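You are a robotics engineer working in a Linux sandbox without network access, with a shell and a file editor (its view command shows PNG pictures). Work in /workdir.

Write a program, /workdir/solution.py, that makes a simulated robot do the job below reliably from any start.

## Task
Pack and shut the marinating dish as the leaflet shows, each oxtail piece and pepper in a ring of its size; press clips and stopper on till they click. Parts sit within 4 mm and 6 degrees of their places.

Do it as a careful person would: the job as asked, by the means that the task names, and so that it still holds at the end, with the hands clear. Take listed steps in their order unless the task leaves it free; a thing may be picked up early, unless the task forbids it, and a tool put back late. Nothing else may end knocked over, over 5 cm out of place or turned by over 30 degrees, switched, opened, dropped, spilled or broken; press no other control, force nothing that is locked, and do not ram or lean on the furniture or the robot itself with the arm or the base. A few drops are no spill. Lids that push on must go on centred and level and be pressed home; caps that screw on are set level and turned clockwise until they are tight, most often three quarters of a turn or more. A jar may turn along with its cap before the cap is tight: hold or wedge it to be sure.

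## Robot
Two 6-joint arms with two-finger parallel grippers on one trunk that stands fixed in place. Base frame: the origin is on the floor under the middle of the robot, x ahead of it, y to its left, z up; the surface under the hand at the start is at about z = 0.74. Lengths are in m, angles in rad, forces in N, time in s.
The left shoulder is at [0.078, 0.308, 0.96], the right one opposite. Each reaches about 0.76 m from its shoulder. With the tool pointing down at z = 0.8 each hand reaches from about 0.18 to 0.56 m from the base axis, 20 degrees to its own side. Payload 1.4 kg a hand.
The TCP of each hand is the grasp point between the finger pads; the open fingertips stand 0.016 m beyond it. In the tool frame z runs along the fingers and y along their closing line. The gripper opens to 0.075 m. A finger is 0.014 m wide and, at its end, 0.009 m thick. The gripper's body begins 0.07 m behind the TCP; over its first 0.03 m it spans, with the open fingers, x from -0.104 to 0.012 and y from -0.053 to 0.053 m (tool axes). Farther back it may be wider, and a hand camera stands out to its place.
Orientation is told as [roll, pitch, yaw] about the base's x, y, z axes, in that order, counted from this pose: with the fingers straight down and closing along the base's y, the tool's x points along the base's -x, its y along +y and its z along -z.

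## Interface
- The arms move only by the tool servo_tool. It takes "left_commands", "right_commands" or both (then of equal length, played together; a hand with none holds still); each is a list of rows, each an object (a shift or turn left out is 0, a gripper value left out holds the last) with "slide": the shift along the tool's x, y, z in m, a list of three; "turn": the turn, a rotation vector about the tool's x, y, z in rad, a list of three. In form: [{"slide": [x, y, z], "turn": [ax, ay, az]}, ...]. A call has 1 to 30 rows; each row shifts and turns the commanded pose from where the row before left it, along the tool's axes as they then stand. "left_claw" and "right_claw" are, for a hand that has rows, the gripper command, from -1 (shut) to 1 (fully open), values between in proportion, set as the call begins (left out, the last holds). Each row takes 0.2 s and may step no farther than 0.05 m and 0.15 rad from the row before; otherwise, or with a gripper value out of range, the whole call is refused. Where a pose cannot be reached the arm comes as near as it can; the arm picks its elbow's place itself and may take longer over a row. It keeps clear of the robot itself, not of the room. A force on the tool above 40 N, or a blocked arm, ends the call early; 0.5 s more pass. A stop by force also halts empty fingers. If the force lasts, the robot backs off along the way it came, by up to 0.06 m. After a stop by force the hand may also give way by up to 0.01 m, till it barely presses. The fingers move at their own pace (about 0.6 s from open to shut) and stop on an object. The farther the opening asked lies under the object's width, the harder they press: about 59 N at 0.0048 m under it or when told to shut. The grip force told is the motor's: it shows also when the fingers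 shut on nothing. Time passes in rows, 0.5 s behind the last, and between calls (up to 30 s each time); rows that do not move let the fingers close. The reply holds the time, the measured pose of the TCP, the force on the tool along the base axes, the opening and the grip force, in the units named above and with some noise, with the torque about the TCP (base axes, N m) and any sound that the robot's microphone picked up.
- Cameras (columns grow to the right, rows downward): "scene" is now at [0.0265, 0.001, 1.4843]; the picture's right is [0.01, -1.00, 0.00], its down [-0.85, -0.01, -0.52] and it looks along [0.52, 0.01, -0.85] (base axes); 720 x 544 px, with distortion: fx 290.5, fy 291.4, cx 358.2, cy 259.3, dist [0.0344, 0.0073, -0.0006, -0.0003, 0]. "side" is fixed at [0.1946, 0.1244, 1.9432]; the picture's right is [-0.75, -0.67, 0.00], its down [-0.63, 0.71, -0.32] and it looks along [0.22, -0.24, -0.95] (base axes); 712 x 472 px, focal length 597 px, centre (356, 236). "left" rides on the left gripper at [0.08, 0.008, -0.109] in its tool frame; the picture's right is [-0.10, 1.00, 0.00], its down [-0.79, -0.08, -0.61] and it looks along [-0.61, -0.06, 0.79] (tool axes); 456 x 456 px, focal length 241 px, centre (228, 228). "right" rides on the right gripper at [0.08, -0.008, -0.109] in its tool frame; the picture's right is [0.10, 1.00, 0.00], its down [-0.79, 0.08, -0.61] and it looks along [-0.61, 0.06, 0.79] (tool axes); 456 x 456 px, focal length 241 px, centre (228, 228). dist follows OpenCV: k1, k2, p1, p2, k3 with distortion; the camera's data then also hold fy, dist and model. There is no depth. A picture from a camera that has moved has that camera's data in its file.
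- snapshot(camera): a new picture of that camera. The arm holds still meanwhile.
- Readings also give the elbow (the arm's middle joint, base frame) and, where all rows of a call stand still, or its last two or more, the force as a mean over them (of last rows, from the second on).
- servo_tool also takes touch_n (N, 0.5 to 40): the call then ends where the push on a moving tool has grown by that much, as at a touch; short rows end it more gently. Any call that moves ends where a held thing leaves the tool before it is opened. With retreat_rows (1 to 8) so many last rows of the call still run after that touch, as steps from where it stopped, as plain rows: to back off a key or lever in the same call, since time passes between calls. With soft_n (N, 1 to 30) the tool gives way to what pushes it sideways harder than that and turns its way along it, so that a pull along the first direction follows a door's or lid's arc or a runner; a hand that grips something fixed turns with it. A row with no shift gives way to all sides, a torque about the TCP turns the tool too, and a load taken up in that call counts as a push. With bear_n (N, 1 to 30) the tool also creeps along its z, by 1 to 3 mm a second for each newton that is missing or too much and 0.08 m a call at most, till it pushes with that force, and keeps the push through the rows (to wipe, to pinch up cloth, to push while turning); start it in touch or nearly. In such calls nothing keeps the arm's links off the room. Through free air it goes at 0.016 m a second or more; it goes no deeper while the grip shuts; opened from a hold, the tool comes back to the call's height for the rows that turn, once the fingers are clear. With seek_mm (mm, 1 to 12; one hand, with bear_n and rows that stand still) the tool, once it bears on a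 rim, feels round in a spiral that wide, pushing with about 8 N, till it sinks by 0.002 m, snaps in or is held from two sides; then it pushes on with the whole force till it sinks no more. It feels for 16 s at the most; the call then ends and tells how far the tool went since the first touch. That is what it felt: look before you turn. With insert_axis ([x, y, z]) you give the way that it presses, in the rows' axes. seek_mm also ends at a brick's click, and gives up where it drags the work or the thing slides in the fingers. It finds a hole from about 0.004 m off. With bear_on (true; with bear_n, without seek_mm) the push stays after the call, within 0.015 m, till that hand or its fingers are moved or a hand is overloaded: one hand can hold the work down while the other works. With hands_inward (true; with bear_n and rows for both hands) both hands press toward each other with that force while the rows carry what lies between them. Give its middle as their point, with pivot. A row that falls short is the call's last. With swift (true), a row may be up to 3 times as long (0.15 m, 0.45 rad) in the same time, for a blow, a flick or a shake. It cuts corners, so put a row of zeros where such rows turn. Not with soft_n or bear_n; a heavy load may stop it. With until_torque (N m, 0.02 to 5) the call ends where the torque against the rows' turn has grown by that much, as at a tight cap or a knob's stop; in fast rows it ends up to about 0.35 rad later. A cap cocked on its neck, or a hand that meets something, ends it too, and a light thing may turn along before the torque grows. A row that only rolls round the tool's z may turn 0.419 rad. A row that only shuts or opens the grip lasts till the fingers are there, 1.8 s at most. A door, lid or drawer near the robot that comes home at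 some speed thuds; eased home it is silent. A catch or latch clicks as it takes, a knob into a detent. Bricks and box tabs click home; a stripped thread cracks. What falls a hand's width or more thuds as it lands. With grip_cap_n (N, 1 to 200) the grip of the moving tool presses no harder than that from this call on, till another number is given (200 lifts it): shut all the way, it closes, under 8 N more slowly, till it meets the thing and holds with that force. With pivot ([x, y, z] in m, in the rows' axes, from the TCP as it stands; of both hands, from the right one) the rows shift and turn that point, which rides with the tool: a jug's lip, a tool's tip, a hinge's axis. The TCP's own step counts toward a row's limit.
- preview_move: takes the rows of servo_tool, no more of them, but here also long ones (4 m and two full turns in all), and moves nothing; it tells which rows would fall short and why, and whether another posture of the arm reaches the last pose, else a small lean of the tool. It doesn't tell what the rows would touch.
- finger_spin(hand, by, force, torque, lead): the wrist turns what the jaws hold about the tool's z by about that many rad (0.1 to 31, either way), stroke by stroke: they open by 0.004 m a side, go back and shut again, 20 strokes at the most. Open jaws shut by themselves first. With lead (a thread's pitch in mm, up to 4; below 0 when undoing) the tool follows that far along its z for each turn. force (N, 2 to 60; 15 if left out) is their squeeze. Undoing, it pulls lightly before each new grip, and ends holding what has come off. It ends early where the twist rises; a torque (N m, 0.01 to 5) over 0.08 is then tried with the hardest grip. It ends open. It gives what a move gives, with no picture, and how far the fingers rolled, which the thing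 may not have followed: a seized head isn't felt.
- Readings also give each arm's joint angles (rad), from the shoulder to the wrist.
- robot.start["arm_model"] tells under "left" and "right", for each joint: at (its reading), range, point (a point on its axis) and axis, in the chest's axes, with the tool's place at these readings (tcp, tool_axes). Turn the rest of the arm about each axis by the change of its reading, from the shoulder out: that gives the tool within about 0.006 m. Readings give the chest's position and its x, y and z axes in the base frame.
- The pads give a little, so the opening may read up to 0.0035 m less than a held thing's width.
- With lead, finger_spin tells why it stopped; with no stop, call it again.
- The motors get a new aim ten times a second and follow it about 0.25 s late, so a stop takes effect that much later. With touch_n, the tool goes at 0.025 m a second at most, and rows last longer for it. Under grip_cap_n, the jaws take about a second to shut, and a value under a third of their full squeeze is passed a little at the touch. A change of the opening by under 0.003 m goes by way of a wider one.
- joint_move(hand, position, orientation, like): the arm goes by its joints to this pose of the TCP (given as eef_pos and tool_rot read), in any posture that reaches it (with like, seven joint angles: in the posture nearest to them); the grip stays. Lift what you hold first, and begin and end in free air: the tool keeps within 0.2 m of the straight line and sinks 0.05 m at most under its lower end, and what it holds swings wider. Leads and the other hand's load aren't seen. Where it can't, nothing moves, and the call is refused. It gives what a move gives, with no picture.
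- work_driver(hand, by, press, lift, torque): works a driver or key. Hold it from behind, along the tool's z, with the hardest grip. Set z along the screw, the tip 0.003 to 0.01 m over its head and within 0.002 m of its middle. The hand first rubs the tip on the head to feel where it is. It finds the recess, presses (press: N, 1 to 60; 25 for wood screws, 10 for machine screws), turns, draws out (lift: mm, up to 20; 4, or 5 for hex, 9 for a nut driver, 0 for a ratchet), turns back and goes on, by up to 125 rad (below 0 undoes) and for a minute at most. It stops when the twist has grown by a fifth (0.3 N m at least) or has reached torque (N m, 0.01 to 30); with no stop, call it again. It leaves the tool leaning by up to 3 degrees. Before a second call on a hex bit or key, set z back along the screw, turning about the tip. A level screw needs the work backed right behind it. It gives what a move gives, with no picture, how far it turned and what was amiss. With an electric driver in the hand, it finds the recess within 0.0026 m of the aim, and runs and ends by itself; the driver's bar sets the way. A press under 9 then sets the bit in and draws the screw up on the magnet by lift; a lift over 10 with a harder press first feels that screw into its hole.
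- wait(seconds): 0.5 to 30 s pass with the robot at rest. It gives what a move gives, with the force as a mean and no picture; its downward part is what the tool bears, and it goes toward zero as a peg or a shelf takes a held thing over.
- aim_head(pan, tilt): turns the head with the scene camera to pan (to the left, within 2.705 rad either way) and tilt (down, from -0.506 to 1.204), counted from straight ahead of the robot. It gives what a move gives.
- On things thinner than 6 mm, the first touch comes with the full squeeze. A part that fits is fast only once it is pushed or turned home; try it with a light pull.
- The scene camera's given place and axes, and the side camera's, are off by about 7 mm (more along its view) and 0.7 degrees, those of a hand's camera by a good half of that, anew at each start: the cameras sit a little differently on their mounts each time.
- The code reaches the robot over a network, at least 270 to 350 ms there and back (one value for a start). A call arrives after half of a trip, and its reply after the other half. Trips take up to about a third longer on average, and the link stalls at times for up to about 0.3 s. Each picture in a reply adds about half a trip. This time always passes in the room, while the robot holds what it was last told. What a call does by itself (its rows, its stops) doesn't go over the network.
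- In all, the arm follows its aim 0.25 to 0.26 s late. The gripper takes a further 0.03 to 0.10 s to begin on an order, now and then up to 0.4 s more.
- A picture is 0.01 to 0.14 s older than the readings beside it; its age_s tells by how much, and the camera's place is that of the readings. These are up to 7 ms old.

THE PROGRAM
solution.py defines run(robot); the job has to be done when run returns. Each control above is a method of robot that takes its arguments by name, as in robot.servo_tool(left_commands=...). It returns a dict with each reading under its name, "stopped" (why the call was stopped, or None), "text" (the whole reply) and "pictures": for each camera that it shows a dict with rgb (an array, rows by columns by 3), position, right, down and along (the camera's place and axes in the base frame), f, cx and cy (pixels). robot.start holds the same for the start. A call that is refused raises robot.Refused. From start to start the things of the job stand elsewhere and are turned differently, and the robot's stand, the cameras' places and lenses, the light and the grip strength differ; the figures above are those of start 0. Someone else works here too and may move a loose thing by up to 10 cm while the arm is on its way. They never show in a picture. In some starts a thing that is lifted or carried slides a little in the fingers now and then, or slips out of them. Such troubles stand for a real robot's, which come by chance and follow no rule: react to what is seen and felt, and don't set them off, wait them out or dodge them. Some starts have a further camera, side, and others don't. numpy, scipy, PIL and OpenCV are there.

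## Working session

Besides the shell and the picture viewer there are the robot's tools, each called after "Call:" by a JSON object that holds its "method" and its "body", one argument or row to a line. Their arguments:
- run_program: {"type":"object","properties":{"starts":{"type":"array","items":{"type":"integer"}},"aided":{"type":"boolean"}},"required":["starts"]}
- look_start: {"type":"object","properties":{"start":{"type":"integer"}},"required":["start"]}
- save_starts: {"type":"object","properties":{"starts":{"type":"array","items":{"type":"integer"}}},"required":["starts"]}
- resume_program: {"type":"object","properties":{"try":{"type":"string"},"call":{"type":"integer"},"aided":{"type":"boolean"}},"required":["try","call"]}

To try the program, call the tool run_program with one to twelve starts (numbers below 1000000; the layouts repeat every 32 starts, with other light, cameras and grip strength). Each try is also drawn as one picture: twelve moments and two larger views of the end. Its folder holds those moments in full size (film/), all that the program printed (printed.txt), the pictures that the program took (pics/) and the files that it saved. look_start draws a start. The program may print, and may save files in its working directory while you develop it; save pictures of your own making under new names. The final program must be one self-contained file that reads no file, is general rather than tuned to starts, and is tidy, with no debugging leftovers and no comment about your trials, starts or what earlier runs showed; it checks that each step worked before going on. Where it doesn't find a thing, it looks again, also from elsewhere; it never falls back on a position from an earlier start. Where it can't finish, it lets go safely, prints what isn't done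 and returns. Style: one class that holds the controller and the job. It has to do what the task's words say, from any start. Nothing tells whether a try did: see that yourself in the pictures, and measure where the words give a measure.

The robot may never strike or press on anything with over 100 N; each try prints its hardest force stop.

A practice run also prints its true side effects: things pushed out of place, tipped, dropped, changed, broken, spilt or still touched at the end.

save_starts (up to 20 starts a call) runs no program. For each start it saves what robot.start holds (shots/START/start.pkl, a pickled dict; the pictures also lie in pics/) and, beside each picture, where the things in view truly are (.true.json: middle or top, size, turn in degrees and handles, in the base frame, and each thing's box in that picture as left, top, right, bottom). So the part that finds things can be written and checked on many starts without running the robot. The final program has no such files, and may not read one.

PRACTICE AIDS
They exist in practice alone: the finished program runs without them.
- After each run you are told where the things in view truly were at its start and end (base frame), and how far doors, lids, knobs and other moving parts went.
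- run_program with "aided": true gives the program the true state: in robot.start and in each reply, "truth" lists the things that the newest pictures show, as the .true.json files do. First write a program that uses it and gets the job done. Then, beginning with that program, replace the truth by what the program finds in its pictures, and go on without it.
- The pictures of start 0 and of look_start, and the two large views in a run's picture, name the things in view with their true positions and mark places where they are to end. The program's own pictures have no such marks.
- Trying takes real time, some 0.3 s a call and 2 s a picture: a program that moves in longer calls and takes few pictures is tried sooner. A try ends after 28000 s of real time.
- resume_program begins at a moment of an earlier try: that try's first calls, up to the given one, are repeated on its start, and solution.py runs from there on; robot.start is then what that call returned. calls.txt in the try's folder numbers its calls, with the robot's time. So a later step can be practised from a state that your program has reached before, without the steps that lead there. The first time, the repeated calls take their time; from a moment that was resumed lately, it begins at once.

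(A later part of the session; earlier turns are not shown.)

```bash
cd /workdir/dev; sed -n 1,350p src/e_job.py
```

```text
    # ------------------------------------------------------------ planning a carry

    def rise(self, pose):
        """How far a thing must be lifted from this pose before it can be moved sideways."""
        return max(HOVER, TABLE + RIM * MM + 0.02 - pose[2, 3]) if self.in_dish(pose) else HOVER

    def options(self, thing, pose, makeshifts=False):
        """For each hand and grip, the cost of each turn (rows) and tilt (columns) of the hand at that pose."""
        tables = {}
        for hand in SIDE:
            for grip in (grip for grip in thing.kind.grips if makeshifts or not grip.plain):
                poses = pose @ grip.tool(YAWS[:, None], TILTS[None])
                cost = self.strain(hand, poses) + self.strain(hand, shift(z=self.rise(pose)) @ poses, 0.6)
                cost = (cost + grip.cost) / 2 + (TILTS / (25 * DEG)) ** 2 + 2.5 * self.shunning(hand, poses)
                cost[~np.isin(ANY, grip.turns if grip.plain else ANY)] = np.inf
                reached = np.isfinite(cost)
                if reached.any():
                    room = self.room(hand, poses[reached], (grip.width + grip.spare) * MM, [thing], enough=0.02) - MM
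                    cost[reached] += np.where(room < 0, np.inf, 4 * np.exp(-np.abs(room) / 0.004))
                    tables[hand, grip] = cost
        return tables

    def seatings(self, thing, seat):
        """The options at a seat: the flatter the camera looks past a small thing, the less it sees of the seat."""
        slant = 0 if thing.kind in FLAT else 2 * (np.maximum(34 * DEG + TILTS, 0) / (52 * DEG)) ** 6
        slant = (TILTS / (25 * DEG)) ** 2 if thing.kind is RACK else slant
        return {key: cost + slant for key, cost in self.options(thing, seat.pose()).items()}

    def carries(self, thing, site, taking, leaving, turns=(0,)):
        """The cheapest carry for each turn of the thing at its source (rows) and on the site (columns)."""
        best = np.full((len(turns), 24), Carry(np.inf))
        for hand, grip in (key for key in taking if (key[0], key[1].plain or key[1]) in leaving):
            facing = np.array(grip.turns)
            source = taking[hand, grip][(facing + np.array(turns)[:, None]) % 24]
            goal = leaving[hand, grip.plain or grip][(facing + np.arange(24)[:, None]) % 24]
            cost = (source[:, None] + goal[None]).reshape(len(turns), 24, -1)
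            for row, col in np.argwhere(np.isfinite(cost.min(-1))):
                i, j = divmod(cost[row, col].argmin(), len(TILTS))
                if cost[row, col].min() < best[row, col].cost:
                    best[row, col] = Carry(cost[row, col].min(), thing, site, hand, grip, YAWS[facing[i]], TILTS[j], YAWS[col])
        return best

    def direct(self, thing, seat, taking):
        """The cheapest single carry to this seat; a thing that is nearly on it keeps its heading."""
        turns = list(thing.kind.turns)
        if self.nearly_on(thing, seat):
            turns = [min(turns, key=lambda k: abs(wrap(heading(seat.pose()) + YAWS[k] - heading(thing.pose))))]
        carries = self.carries(thing, seat, taking, self.seatings(thing, seat))
        return min(carries[0, turns], key=lambda carry: carry.cost)

    @staticmethod
    def nearly_on(thing, seat):
        return seat.final and apart(thing.pose, seat.pose()) < 0.015

    def resting_places(self, view, thing, takers, leavers):
        """Free places between the hands, each with the turns in which the thing fits there."""
        rim = thing.hull() * (1, 1, 0)
        rim = rim * (1 + 0.012 / np.linalg.norm(rim, axis=1, keepdims=True))
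        cells = np.rint((rim @ SPINS[:, :3, :3].transpose(0, 2, 1))[..., 1::-1] / CELL).astype(int)
        places = []
        for colour, height in (("wood", TABLE), ("white", TABLE + 0.004)):
            free = view.chart(colour, height)
            if colour == "wood":
                own = view.on_level(view.pixels(apply(thing.pose, thing.hull() * 1.1)), height)[:, :2] - CHART[0, 0, :2]
                cv2.fillConvexPoly(free, cv2.convexHull(np.rint(own / CELL).astype(np.int32)), 1)
                free &= CHART[..., 0] > table_edge(view, self.one(DISH).pose) + 0.008
            else:
                free &= np.any([Block(tray.pose, np.array([0.108, 0.065, 1])).distance(CHART) < 0 for tray in self.all(TRAY)], 0)
            room = cv2.distanceTransform(cv2.medianBlur(free, 3), cv2.DIST_L2, 3) * CELL
            for row, col in np.argwhere(room[::8, ::8] > np.abs(rim[:, 1]).max() * 0.9) * 8:
                covered = np.clip(cells + (row, col), 0, np.array(room.shape) - 1)
                fits = (room[covered[..., 0], covered[..., 1]] > 0).all(1)
                if fits.any():
                    places.append((Site(None, shift(*CHART[row, col, :2], height)), fits, 2 * math.exp(-room[row, col] / 0.03)))
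        if thing.kind is RACK:
            crosswise = np.abs(np.sin(YAWS)) > 0.85
            places += [(Site(self.one(DISH), shift(x, 0, RIM * MM)), crosswise, 0.5) for x in (-0.03, 0.0, 0.03)]

        def effort(place):
            reach = {hand: np.linalg.norm(place[0].pose()[:2, 3] - SHOULDER[hand][:2]) for hand in SIDE}
            return place[2] + sum(min(cost + ((reach[hand] - 0.36) / 0.17) ** 2 for hand, cost in hands) for hands in (takers, leavers))

        chosen = []
        for place in sorted(places, key=effort):
            if len(chosen) < 12 and all(place[0].host or apart(place[0].pose(), c[0].pose()) > 0.03 for c in chosen):
                chosen.append(place)
        return chosen

    def relay(self, view, thing, seat):
        """The first of two carries that bring the thing to its seat, with the cost of both."""
        taking, leaving = self.options(thing, thing.pose, True), self.seatings(thing, seat)
        takers, leavers = ([(hand, cost.min()) for (hand, _), cost in tables.items() if np.isfinite(cost).any()]
                           for tables in (taking, leaving))
        best = Carry(np.inf)
        for site, fits, _ in self.resting_places(view, thing, takers, leavers) if takers and leavers else []:
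            there = self.options(thing, site.pose())
            second = self.carries(thing, seat, there, leaving, ANY)
            for k, first in enumerate(self.carries(thing, site, taking, there)[0]):
                cost = first.cost + min(carry.cost for carry in second[k, list(thing.kind.turns)])
                if fits[k] and cost < best.cost:
                    best = replace(first, cost=cost)
        return best

    def slide_for(self, thing, seats):
        """The short slide of the dish, by the rack's tab or the lid's knob, that best frees a thing caught beside it."""
        dish, best = self.one(DISH), Carry(np.inf)
        handle = next((top for top in self.all(LID) + self.all(RACK) if top.seat), None)
        if handle is None or self.in_dish(thing.pose) or min(block.distance(thing.pose[:3, 3]) for block in dish.blocks()) > 0.12:
            return best
        start, taking = dish.pose, self.options(handle, handle.pose)
        rim = np.vstack([np.linspace(box(*bulk[:6]), np.roll(box(*bulk[:6]), 2, 0), 12).reshape(-1, 3) for bulk in DISH.bulk])
        rim = rim * (1, 1, 0) + (0, 0, 0.012)
        others = self.leaflets + [block for other in self.things if not other.seat and other is not dish for block in other.blocks()]
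        for x, y, yaw in SLIDES:
            end = start @ np.linalg.inv(self.slid) @ upright(x, y, 0, yaw)
            way = np.array([start @ step(between(start, end) * share) for share in (0, 0.33, 0.67, 1)])
            room = clearance(spread_over(way, rim), others, 0.012)
            if room[1:].min() < min(0.008, room[0]) or end[0, 3] < start[0, 3] - 0.005 or apart(start, end) < 0.012:
                continue
            self.update(dish, end)
            drag = self.carries(handle, handle.seat, taking, self.options(handle, handle.pose))[0, 0]
            freed = min(cost.min() for cost in [np.array([np.inf]), *self.options(thing, thing.pose, True).values()])
            placing = sum(min(cost.min() for cost in [np.array([40.0]), *self.options(thing, seat.pose()).values()]) for seat in seats)
            cost = drag.cost / 2 + freed + placing / len(seats) / 2 + abs(yaw) / (8 * DEG) + apart(start, end) / 0.04
            if cost < best.cost:
                spin = math.pi * round(wrap(heading(handle.pose) - heading(end)) / math.pi)
                best = replace(drag, cost=cost, spin=spin, slide=end)
            self.update(dish, start)
        return best

    def plan(self, things, seats):
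        """The next carry: of a fair match of things to seats the hardest first, and by way of a resting place if need be."""
        direct = np.empty((len(things), len(seats)), object)
        for i, thing in enumerate(things):
            taking = self.options(thing, thing.pose)
            for j, seat in enumerate(seats):
                direct[i, j] = self.direct(thing, seat, taking)
                if self.nearly_on(thing, seat) and np.isfinite(direct[i, j].cost):
                    return direct[i, j]
        costs = np.array([[min(carry.cost, 30.0) for carry in row] for row in direct])
        pairs = sorted(zip(*linear_sum_assignment(costs)), key=lambda pair: (costs[pair] > EASY, -costs[pair]))
        view = self.survey() if costs[pairs[0]] > EASY else None
        for i, j in pairs:
            best = direct[i, j]
            if best.cost > EASY:
                relay = self.relay(view, things[i], seats[j])
                best = relay if relay.cost + 0.5 < best.cost else best
            if np.isfinite(best.cost):
                return best
        best = min((self.slide_for(thing, seats) for thing in things), key=lambda carry: carry.cost)
        if not np.isfinite(best.cost):
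            raise Setback("no hand can bring the " + things[0].kind.name + " to its place")
        return best

    # ------------------------------------------------------------ taking and putting

    def above(self, hand, pose, gap, least, without=()):
        """The lowest pose straight over this one that is in reach and well clear of everything."""
        poses = np.array([shift(z=least + extra) @ pose for extra in (0, 0.012, 0.024, 0.036)])
        poses = poses[:max(1, np.isfinite(self.strain(hand, poses, 0.5)).sum())]
        return poses[np.minimum(self.room(hand, poses, gap, without), 0.018).argmax()]

    def opening(self, carry, goal):
        """The opening that leaves most room on both sides of the fingers, and the room outside them."""
        width = carry.grip.width + carry.grip.spare
        gaps = np.minimum((width + np.array([8, 4, 0])) * MM, WIDEST)
        room = np.array([self.room(carry.hand, goal[None], gap, [carry.thing])[0] for gap in gaps])
        best = np.minimum(room, (gaps - (width - 8) * MM) / 2).argmax()
        return gaps[best], room[best]

    def grasp(self, carry):
        """Close the fingers on the thing; False if a close look shows it so changed that a new plan is needed."""
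        hand, thing = carry.hand, carry.thing
        planned, on_rim = thing.pose, self.on_rim(thing)
        if thing.kind in FLAT and carry.site.host and (on_rim or not self.in_dish(planned)):
            view, _ = self.host_in_view(hand, carry.site.host, near=carry.site.pose() @ turn(2, carry.spin) @ carry.grasp())
            if on_rim and self.look_closely(view, thing, 0.036) is None:
                raise Setback("the rack is not where it was seen", thing)
        kind, before = thing.kind, thing.pose
        gap, _ = self.opening(carry, before @ carry.grasp())
        self.travel(hand, self.above(hand, before @ carry.grasp(), gap, self.rise(before), [thing]), gap)
        pose = self.look_closely(view := self.look(hand), thing)
        if pose is None:
            self.call("wait", seconds=1.5)
            pose = self.look_closely(view := self.look(hand), thing, 0.036)
        if pose is None:
            raise Setback("the " + kind.name + " is not where it was seen", thing)
        if kind is RACK and self.in_dish(before) and not thing.seat:
            self.update(self.one(DISH), thing.pose @ np.linalg.solve(before, self.one(DISH).pose))
        for other in self.things:
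            if other is not thing and not other.seat and not thing.seat and not self.in_dish(pose):
                if min(block.distance(pose[:3, 3]) for block in other.blocks()) < 0.07:
                    self.look_closely(view, other, 0.018)
        turned = wrap(heading(pose) - heading(planned))
        if kind is SMALL or kind is LARGE and (carry.grip.turns == ANY or abs(wrap(turned, math.pi)) < 15 * DEG):
            carry.facing, carry.spin, turned = carry.facing - turned, carry.spin + turned, 0.0
        goal = shift(z=pose[2, 3] - thing.pose[2, 3]) @ thing.pose @ carry.grasp()
        gap, room = self.opening(carry, goal)
        if (thing.kind is not kind or apart(pose, before) > 0.014 or abs(turned) > 12 * DEG
                or not np.isfinite(self.strain(hand, goal, 0.4)) or room < 0):
            return False
        self.close_on(carry, goal, gap, np.linalg.inv(carry.grasp(shut=True)))
        if kind in OXTAIL:
            self.check_hold(hand, self.look(hand), resting=True)
        return True

    def sidestep(self, hand, goal, without):
        """The goal, shifted a little to the side on which the hand has most room."""
        poses = np.array([shift(math.cos(yaw) * 0.0018, math.sin(yaw) * 0.0018) @ goal for yaw in YAWS])
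        return poses[self.room(hand, poses, self.gap(hand), without).argmax()]

    def close_on(self, carry, goal, gap, in_hand):
        """Sink to the goal, where the thing has the given pose in the tool's frame, and shut the fingers."""
        hand, thing, arm = carry.hand, carry.thing, self.arms[carry.hand]
        self.lower(hand, goal, (0.036,), gap=gap)
        aim, free, height = goal, self.lag(hand), self.lower(hand, goal, (0.013, 0))
        for _ in range(3):
            if height > 0.003 and (arm.aim - self.reading(hand))[2, 3] > -0.006:        # held up by friction alone
                height = self.lower(hand, aim, (0,))
            elif height > 0.005:
                self.lower(hand, aim, (height + 0.009,), end_lag=free)
                aim = self.sidestep(hand, aim, [thing])
                height = self.lower(hand, aim, (height + 0.004, 0))
        if height > 0.006:
            raise Setback("the hand does not get down to the " + thing.kind.name)
        self.drive(hand, [], 3, gap=0, grip_cap_n=thing.kind.force)
        if not 0.6 * carry.grip.width < self.gap(hand) / MM < carry.grip.width + carry.grip.spare - 2:
            raise Setback("the fingers have not got the " + thing.kind.name)
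        arm.holds, arm.held_gap, arm.askew = thing, self.gap(hand), abs(carry.grip.skew)
        x, _, z = between(self.tool(hand), goal)[:3]
        arm.in_hand = arm.as_taken = shift(x, 0, z) @ in_hand

    def held(self, hand):
        return self.tool(hand) @ self.arms[hand].in_hand

    def lift(self, hand, height):
        if not self.straight(hand, shift(z=height) @ self.tool(hand)):
            raise Setback("the " + hand + " hand does not come up")

    def check_hold(self, hand, view, resting=False):
        """See how the held thing lies in the fingers now; False if the picture does not tell."""
        arm = self.arms[hand]
        thing, kind = arm.holds, arm.holds.kind
        if self.gap(hand) < arm.held_gap - 0.008:
            raise Setback("the " + kind.name + " has slipped out")
        guess = view.tool @ arm.in_hand
        along = np.kron(np.eye(2), guess[:3, :3].T @ view.tool[:3, :3])
        tips = 0.05 if kind in FLAT else 0.005
        across, twist = (0.0025, 0.15) if kind in OXTAIL else (0.0012, 0.025 if kind in FLAT else 0.006)
        twist = max(twist, arm.askew / 2)
        spread = along @ np.diag([0.004, across, 0.002, tips / 3, tips, 0])
        spread = spread @ spread.T + np.diag([0, 0, 0, 1e-8, 1e-8, twist ** 2])
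        looks, view = self.guise(thing), self.unobstructed(view, thing)
        start = search(looks, view, guess, 0.008, np.linspace(-2, 2, 21 if arm.askew else 5) * twist, 0.002)
        sight = fit(looks, view, guess, spread, (6, 5, 3, 2, 2), start)
        if sight.support < 0.4:
            return False
        if kind not in FLAT:        # the picture tells the bearing; the distance follows from the way the thing was taken
            middle, expected = (apply(pose, (0, 0, kind.patch[1] * MM)) for pose in (sight.pose, view.tool @ arm.as_taken))
            ray = (middle - view.camera[:3, 3]) / np.linalg.norm(middle - view.camera[:3, 3])
            slide = np.linalg.norm(np.cross(ray, expected - middle))
            weight = ray / np.square((0.0025, 0.0025, 0.0012) if resting else (0.0012, 0.0012, 0.001 + slide))
            sight.pose = shift(*ray * (weight @ (expected - middle)) / (weight @ ray)) @ sight.pose
        arm.in_hand = np.linalg.solve(view.tool, sight.pose)
        arm.as_taken = arm.in_hand if resting else arm.as_taken
        return True

    def take_aim(self, carry, span=0.024, floor=None):
        """The tool's pose that has the held thing on its site, by sight; floor is the tool's z where it was felt to rest."""
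        hand, host, arm = carry.hand, carry.site.host, self.arms[carry.hand]
        view = self.look(hand)
        seen, site = self.check_hold(hand, view), carry.site.pose()
        if host and carry.thing.kind is not RACK:       # the rack hides the dish, which was looked at before
            pose = self.locate(view, host, span)
            if pose is not None and apart(pose @ carry.site.offset, site) < span + 0.002:
                self.update(host, pose)
                site = shift(*(pose @ carry.site.offset - carry.site.pose())[:3, 3]) @ carry.site.pose()
            elif span > 0.01:           # from close by, a poor picture only leaves the last estimate as it is
                raise Setback("the " + host.kind.name + " is not where it was seen")
        if floor is not None and seen and carry.thing.kind in FOOD:
            held = view.tool @ arm.in_hand
            ray = apply(held, (0, 0, carry.thing.kind.patch[1] * MM)) - view.camera[:3, 3]
            sunk = (site - held + view.tool)[2, 3] - floor
            arm.in_hand = arm.as_taken = np.linalg.solve(view.tool, shift(*ray * sunk / ray[2]) @ held)
        return self.placing(carry, site, view.tool)

    def placing(self, carry, site, tool):
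        """The tool's pose that has the held thing on the site; where any heading will do, it is turned as the given pose."""
        arm, kind = self.arms[carry.hand], carry.thing.kind
        goal = site @ turn(2, carry.spin) @ np.linalg.inv(arm.in_hand)
        if kind.turns == ANY or arm.askew and (kind is CLIP or not np.isfinite(self.strain(carry.hand, goal, 0.6))):
            return shift(*(site - tool @ arm.in_hand)[:3, 3]) @ tool
        return goal

    def release(self, hand):
        """Open the fingers and rise; return the pose in which the tool let go."""
        arm, tool = self.arms[hand], self.tool(hand)
        thing, arm.holds = arm.holds, None
        self.drive(hand, [], 3, gap=arm.held_gap + RELEASE)
        self.straight(hand, shift(z=self.rise(tool @ arm.in_hand)) @ tool, end_lag=0)
        return tool

    def bring(self, carry):
        """Lift the thing and carry it to over its site; return the tool's pose that has it on the site."""
        hand, site, grip = carry.hand, carry.site.pose(), carry.grip.plain or carry.grip
        self.lift(hand, self.rise(carry.thing.pose) + 0.005)
        if carry.grip.skew and carry.thing.kind is RACK:
            self.check_hold(hand, self.look(hand))
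        goal = self.placing(carry, site, site @ turn(2, carry.spin) @ grip.tool(carry.facing, carry.tilt))
        self.travel(hand, shift(z=self.rise(site) + 0.004) @ goal)
        return self.take_aim(carry)

    def drag(self, carry):
        """Slide the dish by the held thing, with no more force than it takes, then ease off."""
        hand, dish = carry.hand, self.one(DISH)
        start, lag, force = self.tool(hand), self.lag(hand), 5
        goal = carry.slide @ np.linalg.inv(dish.pose) @ start
        while apart(before := self.tool(hand), goal) > 0.005 and force < 28:
            way = (goal - before)[:3, 3] * (1, 1, 0)
            q = self.joints(hand, shift(*-way) @ goal)
            aim = q + lag + give(hand, q) @ way * force / np.linalg.norm(way)
            self.lead(hand, [aim])
            force += 2 if apart(self.tool(hand), goal) > apart(before, goal) - 0.002 else 0
        self.glide(hand, [self.tool(hand)], end_lag=lag)
        moved = self.tool(hand) @ np.linalg.inv(start) @ dish.pose
        self.slid = self.slid @ np.linalg.solve(dish.pose, upright(*moved[:2, 3], dish.pose[2, 3], heading(moved)))
        self.update(dish, moved)
        if not any(clip.seat for clip in self.all(CLIP)):
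            carry.thing.seat = None

    def settle(self, carry):
        """Set a thing down in the middle of its seat; only while it rests does a picture tell well how far off it is."""
        hand = carry.hand
        goal, start, caught = self.take_aim(carry, 0.006), 0.011, 0
        while (height := self.touch_down(hand, goal, start)) > 0.0055:      # on the ring's wall, or the hand on the dish's rim
            goal, start, caught = self.take_aim(carry, 0.004), height + 0.002, caught + 1
            if caught > 3:
                raise Setback("the " + carry.thing.kind.name + " does not go down")
            for _ in range(min(caught, 2) if height > 0.0095 else 0):
                goal = self.sidestep(hand, goal, [carry.thing])
        floor = goal[2, 3] + height
        for leeway in (0.0013, 0.0017, 0.0022):     # an early stop may be friction, so it counts by half
            miss = (self.take_aim(carry, 0.004, floor - max(height, 0) / 2) - self.tool(hand))[:2, 3]
            if np.linalg.norm(miss) < leeway + 0.0007 * caught:
                return
            miss *= min(1, 0.004 / np.linalg.norm(miss))
            goal = shift(*miss, floor - self.tool(hand)[2, 3]) @ self.tool(hand)
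            if height > 0.0025:     # it may rest on the ring's wall, and would drag the rack along
                sunk = self.touch_down(hand, goal, 0.005)
                floor, height = floor + sunk, height + sunk
```

```bash
cd /workdir/dev; sed -n 351,690p src/e_job.py
```

```text
            else:
                self.home_in(hand, shift(z=CLEAR) @ goal, self.lag(hand))

    def insert(self, carry, goal):
        """Lead the rack or the lid past the dish's rim; where it catches, the torque tells on which side."""
        hand, depth, lid = carry.hand, carry.site.depth, carry.thing.kind is LID
        through = -0.004 if lid else depth - 0.016
        way, hint, untried = None, np.zeros(3), [carry.site.pose()[:3, :2] @ way for way in AROUND]
        for sway in (0, 0, 3, 3, 5, 5):
            self.lower(hand, goal, (depth + 0.024,))
            if way is not None:
                goal = shift(*way * (0.0015 if lid else 0.003)) @ self.take_aim(carry, 0.006)
            self.lower(hand, goal, (depth + 0.012,))
            lag, free = self.lag(hand), self.state[hand + "_torque"]
            self.touch_down(hand, shift(z=through + 0.012) @ goal, depth - through - 0.008)
            height = self.lower(hand, goal, (through,))
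            x, y, _ = np.subtract(self.state[hand + "_torque"], free)
            if height > through + 0.008 and sway:
                self.push(hand, goal, lag, 3, sway)
                height = self.lower(hand, goal, (through,))
            if height < through + 0.008:
                break
            hint += np.array([y, -x, 0]) / (math.hypot(x, y) + 0.05)
            way = untried.pop(np.argmax(untried @ hint / np.linalg.norm(untried, axis=1)))
        if lid:
            self.push(hand, goal, lag, 3, 2)
            self.push(hand, goal, lag, 12)
        elif (height > through + 0.008 or self.lower(hand, goal, (0.026, 0.021)) > 0.033
              or all(self.touch_down(hand, goal) > 0.013 for _ in range(2))):
            raise Setback("the rack does not go in")

    def clicked(self):
        return self.heard.rfind("snap") > self.heard.rfind("pop")

    def click(self, carry, goal):
        """Lead a clip or the stopper in by sight, and press till it clicks."""
        hand, depth, self.heard = carry.hand, carry.site.depth, ""

        def aim(nudge):
            return shift(*carry.site.pose()[:3, :2] @ nudge) @ self.take_aim(carry, 0.004)

        def is_in(least):       # a stopper that is held a little askew clicks only once it is let go and pressed
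            return self.clicked() or carry.thing.kind is STOPPER and self.height(hand, goal) < least

        for nudge in NUDGES:
            self.lower(hand, goal, (depth + 0.015, depth + 0.006))
            goal = aim(nudge)
            if apart(goal, self.tool(hand)) > 0.0015:
                self.lower(hand, goal, (depth + 0.003,))
            free = self.lag(hand)
            leaning = free + give(hand, self.joints(hand, goal)) @ (0, 0, -2.5)
            if self.lower(hand, goal, (depth - 0.008,)) < depth - 0.003 and not self.clicked():
                goal = aim(nudge)
                self.lower(hand, goal, (-0.003,))
                for force, sway in ((2, 0), (1, 2), (1, 3.5), (10, 0)):
                    if not is_in(0.002):
                        self.push(hand, goal, leaning, force, sway)
            if is_in(0.004):
                carry.thing.seat = carry.site
                return self.glide(hand, [self.tool(hand)], end_lag=leaning)
            self.straight(hand, shift(z=depth + 0.022) @ goal, 0.01, end_lag=free)
        raise Setback("the " + carry.thing.kind.name + " does not go in")

    def press(self, hand, thing, tool):
        """Press a clip or the stopper home with the shut fingertips, the hand turned as in the given pose."""
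        top = thing.pose[:3, 3] + (0, 0, thing.hull()[:, 2].max())
        goal = shift(*top - apply(tool, (np.clip(-40 * tool[2, 0], -7, 7) * MM, 0, 16 * MM))) @ tool
        self.heard = ""
        self.travel(hand, shift(z=0.03) @ goal)
        self.drive(hand, [], 4, gap=0, grip_cap_n=30)
        self.lower(hand, goal, (0.016, 0.007))
        free = self.lag(hand)
        self.lower(hand, goal, (-0.003,))
        for force, sway in ((6, 0), (14, 0), (8, 2), (22, 0)):
            if not self.clicked():
                self.push(hand, goal, free, force, sway)
        self.straight(hand, shift(z=HOVER) @ goal, end_lag=0)

    def put(self, carry):
        hand, site, kind = carry.hand, carry.site, carry.thing.kind
        if carry.slide is not None:
            self.drag(carry)
        elif kind in FOOD + (RACK,) and self.nearly_on(carry.thing, site):
            self.lift(hand, 0.018)
            self.settle(carry)
        elif not site.final:
            self.touch_down(hand, self.bring(carry))
        elif kind in FOOD:
            self.lower(hand, self.bring(carry), (site.depth + 0.005, 0.017))
            self.settle(carry)
        else:
            (self.insert if kind in FLAT else self.click)(carry, self.bring(carry))
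        self.stand(carry.thing, site.pose() @ turn(2, heading(self.held(hand)) - heading(site.pose())))
        return self.release(hand)

    def correct(self, carry, tool, share=1.0):
        """Take the thing with the tool in this pose, and move it by that share of the way to its seat."""
        hand, thing, site = carry.hand, carry.thing, carry.site.pose()
        seat = thing.pose @ step(between(thing.pose, site @ turn(2, self.spin_on(site, thing))) * share)
        gap = self.arms[hand].held_gap + RELEASE if thing.kind in FOOD else self.opening(carry, tool)[0]
        self.travel(hand, self.above(hand, tool, gap, self.rise(thing.pose), [thing]), gap)
        self.close_on(carry, tool, gap, np.linalg.solve(tool, thing.pose))
        if thing.kind is RACK:
            self.lift(hand, 0.018)
        self.touch_down(hand, seat @ np.linalg.inv(self.arms[hand].in_hand), 0.004)
        self.stand(thing, seat)
        return self.release(hand)

    # ------------------------------------------------------------ checking

    def host_in_view(self, hand, host, view=None, near=None, points=None):
        """A picture of the host and its pose in it; if the given picture will not do, others are taken."""
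        views = []
        while len(views) < 3:
            if view is None:
                whole = apply(self.one(DISH).pose, box(0, 0, 140, 82, 45, 45))
                view = self.go_and_look(hand, whole if points is None or views else points, views, near=near)
            pose = self.locate(view, host)
            if pose is not None:
                self.update(host, pose)
                return view, pose
            views, view = views + [view], None
        raise Setback("the " + host.kind.name + " is not where it was seen")

    @staticmethod
    def spin_on(seat, thing):
        """The turn on the seat that is nearest to the thing's heading among those that leave it well placed."""
        turned = heading(thing.pose) - heading(seat)
        return turned if thing.kind.turns == ANY else turned - wrap(turned, math.pi)

    def measure(self, view, host_pose, thing, site):
        """How far the thing is from its site in this picture, as a step in the site's axes; None if it is not seen."""
        place, spin = host_pose @ site.offset, turn(2, self.spin_on(site.pose(), thing))
        known, thing.pose = thing.pose, place @ spin
        pose = self.locate(view, thing, 0.015, free=True)
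        thing.pose = known
        if pose is None:
            return None
        miss = between(place @ spin, pose)
        self.stand(thing, site.pose() @ spin @ upright(miss[0], miss[1], 0, miss[5]))
        return miss

    @staticmethod
    def sits(kind, miss, leeway):
        highest = miss[2] + abs(miss[3]) * 0.078 + abs(miss[4]) * 0.12
        off = np.linalg.norm(miss[:2])
        if kind is LID:
            return off < 0.0032 and highest < 0.0045
        return off < leeway if kind in FOOD else off + 0.04 * abs(miss[5]) < leeway and highest < 0.009

    def confirm(self, carry, tool):
        """Look where the thing has come to rest, and set it right if need be; it is done only once it is on its seat."""
        hand, thing, site, kind = carry.hand, carry.thing, carry.site, carry.thing.kind
        if kind in CLICKING and site.final and not self.clicked():
            thing.seat = None
            self.press(hand, thing, tool)
            thing.seat = site if self.clicked() else None
        if kind in CLICKING or thing.seat or not site.final:
            return
        for share in (1.0, 0.65, 0.65, None):
            eye = self.tool(hand) @ MOUNT[hand]
            steep = kind in FOOD and apart(eye, thing.pose) < math.tan(12 * DEG) * (eye[2, 3] - thing.pose[2, 3] - 0.03)
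            points = apply(thing.pose, thing.hull()) if kind in FOOD else None
            view, host_pose = self.host_in_view(hand, site.host, self.look(hand) if steep else None, points=points)
            miss = self.measure(view, host_pose, thing, site)
            if miss is None:
                raise Setback("the " + kind.name + " is not where it was put", thing)
            leeway = min((1.4 if kind is RACK else 2.4) + 0.3 * thing.tries, 3.4) * MM
            thing.seat, thing.tries = site if self.sits(kind, miss, leeway) else None, thing.tries + 1
            if thing.seat or kind is LID or not share or np.linalg.norm(miss[:2]) > 0.008:
                return
            tool = self.correct(carry, tool, share)

    def on_lid(self):
        return [thing for thing in self.all(*CLICKING) if thing.seat]

    def press_again(self):
        """After a pop, press the parts on the lid in turn till the missing click comes, or else see which one is off."""
        for thing in self.on_lid():
            carry = self.direct(thing, thing.seat, self.options(thing, thing.pose))
            if self.latched < len(self.on_lid()) and np.isfinite(carry.cost):
                self.park(OTHER[carry.hand])
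                self.host_in_view(carry.hand, thing.seat.host, near=thing.pose @ carry.grasp())
                self.press(carry.hand, thing, thing.pose @ carry.grasp())
        if self.latched < len(self.on_lid()):
            self.inspect(self.on_lid())
        self.latched = len(self.on_lid())

    def inspect(self, things):
        """Look whether these things are all still on their seats; those that are not count as loose again."""
        host = things[0].seat.host
        hand = min(SIDE, key=lambda hand: (not self.arms[hand].calibrated, np.linalg.norm(host.pose[:3, 3] - SHOULDER[hand])))
        self.park(OTHER[hand])
        view, dish_pose = self.host_in_view(hand, host.seat.host) if host.kind is RACK else (None, None)
        if view:        # the rack creeps a little as it is packed
            self.measure(view, dish_pose, host, host.seat)
        view, host_pose = self.host_in_view(hand, host, view)
        for thing in things:
            known = thing.pose
            seen = thing.tries and self.measure(view, host_pose, thing, thing.seat) is not None
            if seen and apart(known, thing.pose) < 0.002 and apart(thing.pose, thing.seat.pose()) < 0.003:
                thing.pose = known
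                continue
            miss = self.measure(*self.host_in_view(hand, host, points=apply(thing.pose, thing.hull())), thing, thing.seat)
            if miss is None or not self.sits(thing.kind, miss, 5 * MM) or not self.good_enough(thing, thing.seat):
                thing.seat = None
            if miss is None:
                raise Setback("the " + thing.kind.name + " is no longer where it was put", thing)

    def good_enough(self, thing, seat):
        """Whether the thing may stay where it is on its seat; the harder it is to set right, the more is let pass."""
        off = apart(thing.pose, seat.pose())
        if not min(2.6 + 0.3 * thing.tries, 3.5) * MM < off < 5 * MM:
            return off < 5 * MM
        return thing.tries > 7 or not np.isfinite(self.direct(thing, seat, self.options(thing, thing.pose)).cost)

    def centred(self, rack):
        """The pose that the rack would have in the very middle of the dish."""
        return rack.seat.pose() @ turn(2, self.spin_on(rack.seat.pose(), rack))

    def centre_rack(self):
        """Shift the packed rack to the middle of the dish if a part of its load is too far out; False if there is no need."""
        rack = self.one(RACK)
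        places = [self.centred(rack) @ offset for kind, _, offsets, _ in STEPS if kind in FOOD for offset in offsets]
        worst = max(apart(rack.pose, self.centred(rack)),
                    *(min(apart(food.pose, place) for place in places) for food in self.all(*FOOD)))
        if worst < (3.0 + 0.2 * self.centrings) * MM or self.centrings == 3:
            return False
        carry = self.direct(rack, rack.seat, self.options(rack, rack.pose))
        if not np.isfinite(carry.cost):
            return False
        hand, self.centrings, self.stirred = carry.hand, self.centrings + 1, True
        self.park(OTHER[hand])
        self.travel(hand, shift(z=self.rise(rack.pose)) @ rack.pose @ carry.grasp(), 0.03)
        self.host_in_view(hand, rack, self.look(hand))
        self.correct(carry, rack.pose @ carry.grasp())
        return True

    # ------------------------------------------------------------ the job

    def back_off(self, hand):
        """Rise toward free air, as far as the arm reaches."""
        tool = self.tool(hand)
        poses = np.array([shift(z=height) @ tool for height in np.linspace(0, np.clip(0.87 - tool[2, 3], 0, 0.07), 8)])
        self.straight(hand, poses[np.cumprod(self.strain(hand, poses[1:], 0.0) < 9).sum()], end_lag=0)

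    def put_back(self, hand):
        """Set what the hand holds down where it came from."""
        thing, tool = self.arms[hand].holds, self.tool(hand)
        back = thing.pose @ np.linalg.inv(self.arms[hand].in_hand)
        if apart(tool, back) > 0.02 or np.linalg.norm(between(tool, back)[3:]) > 5 * DEG:
            self.back_off(hand)
            self.travel(hand, shift(z=self.rise(thing.pose)) @ back)
        return self.touch_down(hand, back)

    def let_go(self):
        """Free both hands: what is still held goes back, or else straight down till it rests."""
        for hand, arm in self.arms.items():
            if arm.holds and self.gap(hand) < arm.held_gap - 0.008:
                self.things.remove(arm.holds)
                arm.holds = None
            if thing := arm.holds:
                if not thing.seat and self.attempt(lambda: self.put_back(hand)) is None:
                    self.straight(hand, shift(z=TABLE - self.held(hand)[2, 3]) @ self.tool(hand), 0.007, touch_n=12)
                    self.stand(thing, self.held(hand))
                self.release(hand)
            elif self.tool(hand)[2, 3] < 0.85:
                if self.state[hand + "_finger_force"] > 3:
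                    self.drive(hand, [], 3, gap=self.gap(hand) + 0.008)
                self.back_off(hand)

    def to_do(self):
        """The leaflet's steps that are not done, each with its empty seats."""
        def empty(kind, offset):
            return not any(thing.seat and apart(thing.seat.offset, offset) < 0.01 for thing in self.all(kind))

        steps = [(kind, host, [offset for offset in offsets if empty(kind, offset)], depth) for kind, host, offsets, depth in STEPS]
        return [entry for entry in steps if entry[2]]

    def advance(self):
        """Make the next move of the job; False once all is done."""
        if self.latched < len(self.on_lid()):
            self.press_again()
        if self.stirred and (packed := [food for food in self.all(*FOOD) if food.seat]):
            self.inspect(packed)
        self.stirred = False
        if not self.to_do():
            return False
        kind, host, offsets, depth = self.to_do()[0]
        if kind is LID and not self.covered() and self.centre_rack():
            return True
        self.scan(OXTAIL if kind in OXTAIL else (kind,))
        if not self.loose(kind):
            raise Setback("a " + kind.name + " is not to be seen", *self.loose(*OXTAIL))
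        for hand, arm in self.arms.items():
            if not arm.calibrated and (hand == "left" or kind is not RACK):
                self.calibrate(hand)
        if host is RACK:        # a rack that is off the dish's middle is partly made up for
            offsets = [step(between(self.one(RACK).pose, self.centred(self.one(RACK))) * 0.4) @ offset for offset in offsets]
        seats = [Site(self.one(host), offset, depth, True) for offset in offsets]
        for thing, seat in ((thing, seat) for thing in self.loose(kind) for seat in seats):
            if kind in FOOD and self.good_enough(thing, seat):
                thing.seat, self.stirred = seat, True
                return True
        carry = self.plan(self.loose(kind), seats)
        if not self.arms[carry.hand].calibrated:
            self.calibrate(carry.hand)
            return True
        self.park(OTHER[carry.hand])
        if self.grasp(carry):
            self.stirred = kind in FOOD and carry.site.final
            self.confirm(carry, self.put(carry))
        return True

    def attempt(self, *moves):
        """The result of the last of these moves, or None if one of them meets with a setback."""
        try:
            return [move() for move in moves][-1]
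        except (Setback, self.robot.Refused, ArithmeticError, ValueError, cv2.error) as setback:
            print("Setback:", *setback.args[:1])
            self.shunned += [(hand, self.tool(hand)) for hand, arm in self.arms.items() if not arm.parked]
            self.things = [thing for thing in self.things if thing.seat or thing not in setback.args[1:]]
            return None

    def run(self):
        self.call("aim_head", pan=-0.12, tilt=1.0)
        busy, idle, most = None, 0, 0
        while busy is not False and idle < PATIENCE:
            busy = self.attempt(self.advance) if busy else self.attempt(self.let_go, self.survey, self.advance)
            seated = sum(thing.seat is not None for thing in self.things)
            idle, most = 0 if seated > most else idle + 1, max(most, seated)
        self.attempt(self.let_go)
        for hand in SIDE:
            self.attempt(lambda: self.park(hand))
        missing = ", ".join(f"{len(offsets)} x {kind.name}" for kind, _, offsets, _ in self.to_do())
        print("Not done: " + missing if missing else "The dish is packed and shut.")


def run(robot):
    DishPacker(robot).run()
```

```bash
cd /workdir/dev; cat src/a_geom.py; cat pdev.py | head -230
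```

```text
"""Pack the marinating dish with rack, peppers and oxtail, then shut it with lid, clips and stopper."""
import copy
import math
from dataclasses import dataclass, field, replace

import cv2
import numpy as np
from scipy.optimize import least_squares, linear_sum_assignment
from scipy.spatial.transform import Rotation

MM = 0.001
DEG = math.pi / 180
TABLE = 0.74
SIDE = {"right": 1, "left": -1}
OTHER = {"right": "left", "left": "right"}


# ---------------------------------------------------------------- poses (4 x 4 matrices)

def shift(x=0.0, y=0.0, z=0.0):
    pose = np.eye(4)
    pose[:3, 3] = x, y, z
    return pose


def turn(axis, angle):
    """Turn about axis 0, 1 or 2; an array of angles gives an array of poses."""
    angle = np.asarray(angle, float)
    pose = np.tile(np.eye(4), angle.shape + (1, 1))
    i, j = (axis + 1) % 3, (axis + 2) % 3
    pose[..., i, i] = pose[..., j, j] = np.cos(angle)
    pose[..., j, i] = np.sin(angle)
    pose[..., i, j] = -np.sin(angle)
    return pose


def upright(x, y, z, yaw=0.0):
    return shift(x, y, z) @ turn(2, yaw)


def step(twist):
    """The pose that a shift (first three numbers) and a rotation vector (last three) lead to."""
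    pose = shift(*twist[:3])
    pose[:3, :3] = cv2.Rodrigues(np.array(twist[3:6], float))[0]
    return pose


def between(a, b):
    """The step from pose a to pose b, in the axes of a."""
    pose = np.linalg.solve(a, b)
    return np.r_[pose[:3, 3], Rotation.from_matrix(pose[:3, :3]).as_rotvec()]


def apply(pose, points):
    return np.asarray(points) @ pose[:3, :3].T + pose[:3, 3]


def spread_over(poses, points):
    return points @ poses[:, :3, :3].transpose(0, 2, 1) + poses[:, None, :3, 3]


def heading(pose):
    return math.atan2(pose[1, 0] - pose[0, 1], pose[0, 0] + pose[1, 1])


def lean(pose):
    return math.acos(min(1.0, max(-1.0, pose[2, 2])))


def apart(a, b):
    return math.hypot(a[0, 3] - b[0, 3], a[1, 3] - b[1, 3])


def wrap(angle, period=2 * math.pi):
    return (angle + period / 2) % period - period / 2


DOWN = np.diag([-1.0, 1.0, -1.0, 1.0])


# ---------------------------------------------------------------- the arms

SHOULDER = {"right": np.array([0.06, -0.3, 0.96]), "left": np.array([0.06, 0.3, 0.96])}
UPPER_ARM, FOREARM, CRANK, WRIST = 0.264, math.hypot(0.06, 0.245), math.atan2(0.06, 0.245), 0.074
FLANGE = np.array([0.044, 0.0, 0.1663])
LOWEST = np.array([-2.4, -1.536, CRANK, -1.536, -1.536, -2.059])
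HIGHEST = np.array([2.4, 2.059, 3.054, 1.536, 1.536, 2.059])
STIFFNESS = np.array([80.0, 80.0, 80.0, 10.0, 10.0, 10.0])      # N m a radian
MOUNT = {hand: upright(0.0801, -side * 0.0079, -0.1093, (90 - side * 5.6) * DEG) @ turn(0, -37.74 * DEG)
         for hand, side in SIDE.items()}                        # the camera in the tool's frame, as it is told


def forward(hand, q):
    return (upright(*SHOULDER[hand], q[0]) @ shift(0.02) @ turn(1, q[1]) @ shift(z=UPPER_ARM) @ turn(1, q[2])
            @ shift(-0.06, 0, 0.245) @ turn(1, q[3]) @ shift(z=WRIST) @ turn(0, q[4]) @ turn(2, q[5]) @ shift(*FLANGE))


def inverse(hand, pose):
    """Joint angles for one tool pose or an array of them; a pose too far away gives a straight elbow."""
    axes = pose[..., :3, :3]
    wrist = pose[..., :3, 3] - axes @ FLANGE - SHOULDER[hand]
    swing = np.arctan2(wrist[..., 1], wrist[..., 0])
    m = turn(2, -swing)[..., :3, :3] @ axes
    pitch = np.arctan2(m[..., 0, 2], m[..., 2, 2]) % (2 * math.pi)
    out = np.hypot(wrist[..., 0], wrist[..., 1]) - 0.02 - WRIST * np.sin(pitch)
    up = wrist[..., 2] - WRIST * np.cos(pitch)
    bend = np.arccos(np.clip((out ** 2 + up ** 2 - UPPER_ARM ** 2 - FOREARM ** 2) / (2 * UPPER_ARM * FOREARM), -1, 1))
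    raised = np.arctan2(out, up) - np.arctan2(FOREARM * np.sin(bend), UPPER_ARM + FOREARM * np.cos(bend))
    return np.stack([swing, raised, bend + CRANK, pitch - raised - bend - CRANK,
                     np.arcsin(np.clip(-m[..., 1, 2], -1, 1)), np.arctan2(m[..., 1, 0], m[..., 1, 1])], -1)


def give(hand, q):
    """By how much the joints' aims must lead for each newton that the tool is to push along x, y and z."""
    slopes = np.array([(forward(hand, q + 1e-5 * axis) - forward(hand, q))[:3, 3] / 1e-5 for axis in np.eye(6)])
    return slopes / STIFFNESS[:, None]


def gripper_outline():
    """Points on the edges of the shut gripper, and for each the way in which it moves as the jaws open."""
    def line(a, b, spacing):
        return np.linspace(a, b, int(np.linalg.norm(np.subtract(a, b)) / spacing) + 2)

    steps = [(16, -7, 7, 9.5, 4.5), (4.5, -34, 7, 10, 4.5), (-13, -54, 8, 18, 5), (-32.5, -104, 12, 20, 8)]
    finger = np.vstack([np.vstack([line((fin, y, z), (back, y, z), spacing) for y in (0, thick)]
                                  + [[(x, thick / 2, z) for x in (fin, back)]]
                                  + [[(x, y, z - 9) for x in (fin, back) for y in (0, thick)]])
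                        for z, fin, back, thick, spacing in steps])
    body = [line((x, -53, z), (x, 53, z), 18) for x in (-104, 12) for z in (-62, -100)]
    body += [line((-104, y, -62), (12, y, -62), 18) for y in (-53, 53)]
    body += [line((12, y, -102), (66, y, -102), 14) for y in (-14, 14)]
    body += [line((x, -22, z), (x, 22, z), 15) for x, z in ((62, -104), (82, -92), (100, -108), (98, -132))]
    body = np.vstack(body)
    points = np.vstack([finger, finger * (1, -1, 1), body]) * MM
    return points, np.outer(np.repeat([0.5, -0.5, 0.0], [len(finger), len(finger), len(body)]), (0, 1, 0))


GRIPPER, GRIPPER_OPENS = gripper_outline()
FINGER = np.array([(x, y, z) for z, fin, back, thick in ((16, -7, 7, 9), (-24, -37, 9, 14), (-54, -104, 12, 17))
                   for x in (fin, back) for y in (0, thick)]) * MM     # as the camera sees it, level by level
WIDEST = 0.075
PINCH = 0.010       # how far beyond the TCP the pads hold a part


@dataclass
class Block:
    """An obstacle: a box about the origin of its pose, with rounded upright edges."""
    pose: np.ndarray
    half: np.ndarray
    corner: float = 0.0

    def distance(self, points):
        over = np.abs((points - self.pose[:3, 3]) @ self.pose[:3, :3]) - self.half
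        x, y, z = over[..., 0] + self.corner, over[..., 1] + self.corner, over[..., 2]
        flat = np.hypot(np.maximum(x, 0), np.maximum(y, 0)) + np.minimum(np.maximum(x, y), 0) - self.corner
        return np.hypot(np.maximum(flat, 0), np.maximum(z, 0)) + np.minimum(np.maximum(flat, z), 0)


def clearance(points, blocks, enough):
    """For each row of points, the least distance to the table and to the blocks, as far as it is under enough."""
    cloud = points.reshape(-1, 3)
    x, y, z = np.ascontiguousarray(cloud.T)
    least = np.minimum(z - TABLE, enough)
    low, high = np.array([x.min(), y.min(), z.min()]), np.array([x.max(), y.max(), z.max()])
    for block in blocks:
        middle, reach = block.pose[:3, 3], np.abs(block.pose[:3, :3]) @ block.half + enough
        if (low < middle + reach).all() and (high > middle - reach).all():
            near = np.flatnonzero(z < middle[2] + reach[2])
            near = near[(np.abs(x[near] - middle[0]) < reach[0]) & (np.abs(y[near] - middle[1]) < reach[1])]
            least[near] = np.minimum(least[near], block.distance(cloud[near]))
    return least.reshape(points.shape[:-1]).min(-1)
def tp(t):
    P=tpose(t);return P@turn(2,math.pi/2) if kindof(t) in (CLIP,LARGE,SMALL) else P
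_fit=fit;_last=[None];_all=[]
def fit(*a,**k):
    _last[0]=_fit(*a,**k);_all.append(_last[0]);return _last[0]
def f1(x): return '['+' '.join('%.1f'%v for v in np.ravel(x))+']'
class Dev(DishPacker):
    def note(s,*a):
        s.f.write(f"{len(s.robot.log)-1} {s.state['time_s']:.0f}s "+' '.join(map(str,a))+'\n');s.f.flush()
    def true(s,kind,pose):
        c=[t for t in s.robot.truth or [] if kindof(t) is kind or (kind in OXTAIL and kindof(t) in OXTAIL)]
        t=min(c,key=lambda t:apart(tp(t),pose)) if c else None
        return t if t and apart(tp(t),pose)<.08 else None
    def err(s,kind,pose):
        t=s.true(kind,pose)
        if not t: return ''
        return 'err'+f1(np.r_[(pose[:3,3]-tp(t)[:3,3])/MM,wrap(heading(pose)-heading(tp(t)),2*math.pi if kind in OXTAIL else math.pi)/DEG])+(' WRONGSIZE' if kindof(t) is not kind else '')
    def rel(s,c):
        TP=s.held(c.hand) if s.arms[c.hand].holds else c.thing.pose
        t=s.true(c.thing.kind,TP);h=c.site.host and s.true(c.site.host.kind,c.site.host.pose)
        if not(t and h): return ''
        H=tp(h);H=H@turn(2,math.pi*round(wrap(heading(c.site.host.pose)-heading(H))/math.pi))
        e=between(H@c.site.offset@turn(2,c.spin),tp(t));y=wrap(heading(tp(t))-heading(H@c.site.offset@turn(2,c.spin)),math.pi)
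        P=np.linalg.solve(H@c.site.offset@turn(2,c.spin),tp(t))
        return 'TRUE'+f1(np.r_[P[:3,3]/MM,y/DEG])+f" tilt {t['tilt']}"+(' EST'+f1(np.linalg.solve(c.site.pose()@turn(2,c.spin),TP)[:3,3]/MM))
    def call(s,name,**k):
        r=super().call(name,**k)
        if r.get('heard') or r.get('stopped') or 'out of reach' in r['text'] or 'would meet' in r['text']: s.note('  !!',r.get('heard',''),r.get('stopped') or '',*[l[:200] for l in r['text'].split('\n') if 'reach' in l or 'would meet' in l])
        return r
    def look(s,h):
        v=super().look(h);s.robot.log[-1][1].update(camera_pose=v.camera,tool=v.tool,hidden=np.packbits(v.hidden),tag='',items=[]);v.items=s.robot.log[-1][1]['items'];return v
    def sg(s):
        g=_last[0];return f'sup {g.support:.2f} c{g.contrast:.2f} seen {g.seen:.2f} h{g.holes}'
    def locate(s,view,thing,*a,**k):
        _all.clear();p=super().locate(view,thing,*a,**k);_last[0]=next((g for g in _all if g.pose is p),None) or max(_all,key=lambda g:g.contrast);q=_last[0].pose
        if hasattr(view,'items'): view.items.append((thing.kind.name,q))
        s.note('   locate',thing.kind.name,'NONE' if p is None else '',s.sg(),'moved',f1(mmdeg(between(thing.pose,q))),s.err(thing.kind,q));return p
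    def check_hold(s,h,view,**k):
        arm=s.arms[h];b=arm.in_hand.copy();r=super().check_hold(h,view,**k);q=view.tool@arm.in_hand;view.items.append((arm.holds.kind.name,q))
        s.note('   hold',s.sg(),'gap %.1f'%(s.gap(h)/MM),'moved',f1(mmdeg(between(b,arm.in_hand))),s.err(arm.holds.kind,q));return r
    def calibrate(s,h):
        super().calibrate(h);s.note('calibrated',h,f1(s.arms[h].errors[:6]/DEG),f1(mmdeg(s.arms[h].errors[6:12])),f1(mmdeg(s.arms[h].errors[12:18])))
    def survey(s):
        v=super().survey();s.note('survey',len(s.things),' '.join(f'{t.kind.name[:4]}{s.err(t.kind,t.pose)[3:]}' for t in s.things if not t.seat and t.kind is not TRAY));return v
    def plan(s,*a):
        t=_tm.process_time();c=super().plan(*a);g=c.grip
        s.note('PLAN',c.thing.kind.name,f1(c.thing.pose[:3,3]/MM),c.hand,'seat' if c.site.final else 'REST',f1(c.site.pose()[:3,3]/MM),f'cost {c.cost:.1f} w{g.width} face {c.facing/DEG:.0f} tilt {c.tilt/DEG:.0f} spin {c.spin/DEG:.0f}',f'skew {g.skew/DEG:.0f} roll {g.roll/DEG:.0f}' if g.plain else '','SLIDE'+f1(mmdeg(between(s.one(DISH).pose,c.slide))) if c.slide is not None else '','cpu %.1f'%(_tm.process_time()-t));return c
    def st(s,h): return f"F{f1(s.state[h+'_contact_force'])} M{f1(np.array(s.state[h+'_torque'][:2])*10)} lag{f1((s.arms[h].aim[:3,3]-s.reading(h)[:3,3])/MM)}"
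    def lower(s,h,goal,heights,**k):
        m=super().lower(h,goal,heights,**k);s.note('  lower',f1(np.array(heights)/MM),'at',f1((s.tool(h)-goal)[:3,3]/MM),s.st(h));return m
    def push(s,h,goal,lag,*a,**k):
        r=super().push(h,goal,lag,*a,**k);s.note('  push',a,'at',f1((s.tool(h)-goal)[:3,3]/MM),f1(mmdeg(between(goal,s.tool(h)))[3:]),s.st(h));return r
    def touch_down(s,h,goal,*a):
        n=len(s.robot.log);r=super().touch_down(h,goal,*a);s.note('  touch',len(s.robot.log)-n,'h %.1f'%(r/MM),'at',f1((s.tool(h)-goal)[:3,3]/MM),s.st(h));return r
    def home_in(s,h,goal,*a):
        n=len(s.robot.log);r=super().home_in(h,goal,*a);s.note('   home',len(s.robot.log)-n,'at',f1((s.tool(h)-goal)[:3,3]/MM),s.st(h));return r
    def lead(s,h,aims):
        super().lead(h,aims)
        if len(aims)==1: s.note('  lead',f1(s.tool(h)[:3,3]/MM),s.st(h))
    def grasp(s,c):
        r=super().grasp(c);s.note(' take',r,'gap %.1f'%(s.gap(c.hand)/MM));return r
    def take_aim(s,c,*a,**k):
        g=super().take_aim(c,*a,**k);s.note('  aim: tool off',f1(mmdeg(between(g,s.tool(c.hand)))),'world',f1((s.tool(c.hand)-g)[:3,3]/MM),s.rel(c));return g
    def sits(s,kind,miss,l):
        r=super().sits(kind,miss,l);s.note('  sits',kind.name,r,f1(mmdeg(miss)));return r
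    def advance(s):
        _os.makedirs('states',exist_ok=True);open(f'states/{len(s.robot.log)-1}.pkl','wb').write(dump_state(s));return super().advance()
    def final(s):
        T=s.robot.truth or [];d=s.true(DISH,s.one(DISH).pose);r=s.true(RACK,s.one(RACK).pose)
        if not(d and r): return ''
        D,R=tp(d),tp(r);R=R@turn(2,math.pi*round(wrap(heading(D)-heading(R))/math.pi));o='rack'+f1(mmdeg(between(D,R))[[0,1,5]])
        for t in T:
            if kindof(t) in FOOD and apart(tp(t),D)<.11:
                S=[x for st in STEPS if st[0] is kindof(t) for x in st[2]];o+=' %s%.1f/%.1f%s'%(t['name'][:2],min(apart(tp(t),R@x) for x in S)/MM,min(apart(tp(t),D@x) for x in S)/MM,' TILT%d'%t['tilt'] if t['tilt']>2 else '')
        return o
    def inspect(s,things):
        super().inspect(things);s.note(' INSPECTED',all(t.seat for t in things),'est',f1(mmdeg(between(s.one(DISH).pose,s.one(RACK).pose))[[0,1,5]]),s.final())
    def press(s,h,t,tool):
        s.note(' PRESS',t.kind.name,s.latched);return super().press(h,t,tool)
    def sidestep(s,h,g,w):
        r=super().sidestep(h,g,w);s.note('  SIDESTEP',f1((r-g)[:3,3]/MM));return r
    def attempt(s,*moves):
        def wrapped(m):
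            def f():
                try: return m()
                except Setback: raise
                except Exception:
                    import traceback;s.note('EXCEPTION',traceback.format_exc()[-900:]);raise
            return f
        return super().attempt(*map(wrapped,moves))
    def correct(s,c,t,*a):
        s.note(' CORRECT',c.thing.kind.name,s.rel(c));return super().correct(c,t,*a)
    def confirm(s,c,t):
        try: super().confirm(c,t)
        finally: s.note(' CONFIRM',c.thing.kind.name,bool(c.thing.seat),s.rel(c))
_init=Setback.__init__
def run(robot):
    r=Logged(robot)
    if RESUME:
        r.start=dict(r.start,pictures={h:dict(position=[0,0,0],right=[1,0,0],down=[0,1,0],along=[0,0,1]) for h in SIDE});r.log+=[('pad',{},{})]*RESUME[0]
        for k,v in RESUME[2].items(): r.start.setdefault(k,v)
    s=Dev(r);s.f=open('notes.txt','w')
    if RESUME: load_state(s,_b64.b64decode(RESUME[1]))
    if 'START' in globals(): vars(s).update(START)
    def init(e,*a): _init(e,*a);s.note('SETBACK',a[0])
    Setback.__init__=init
    try: s.probe() if hasattr(s,'probe') else s.run()
    finally:
        r.log[0]=('start',{},dict(r.log[0][2],pictures={n:dict(p,rgb=cv2.imencode('.jpg',p['rgb'])[1]) for n,p in r.log[0][2]['pictures'].items() if 'rgb' in p}))
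        r.save();s.note('END')
```

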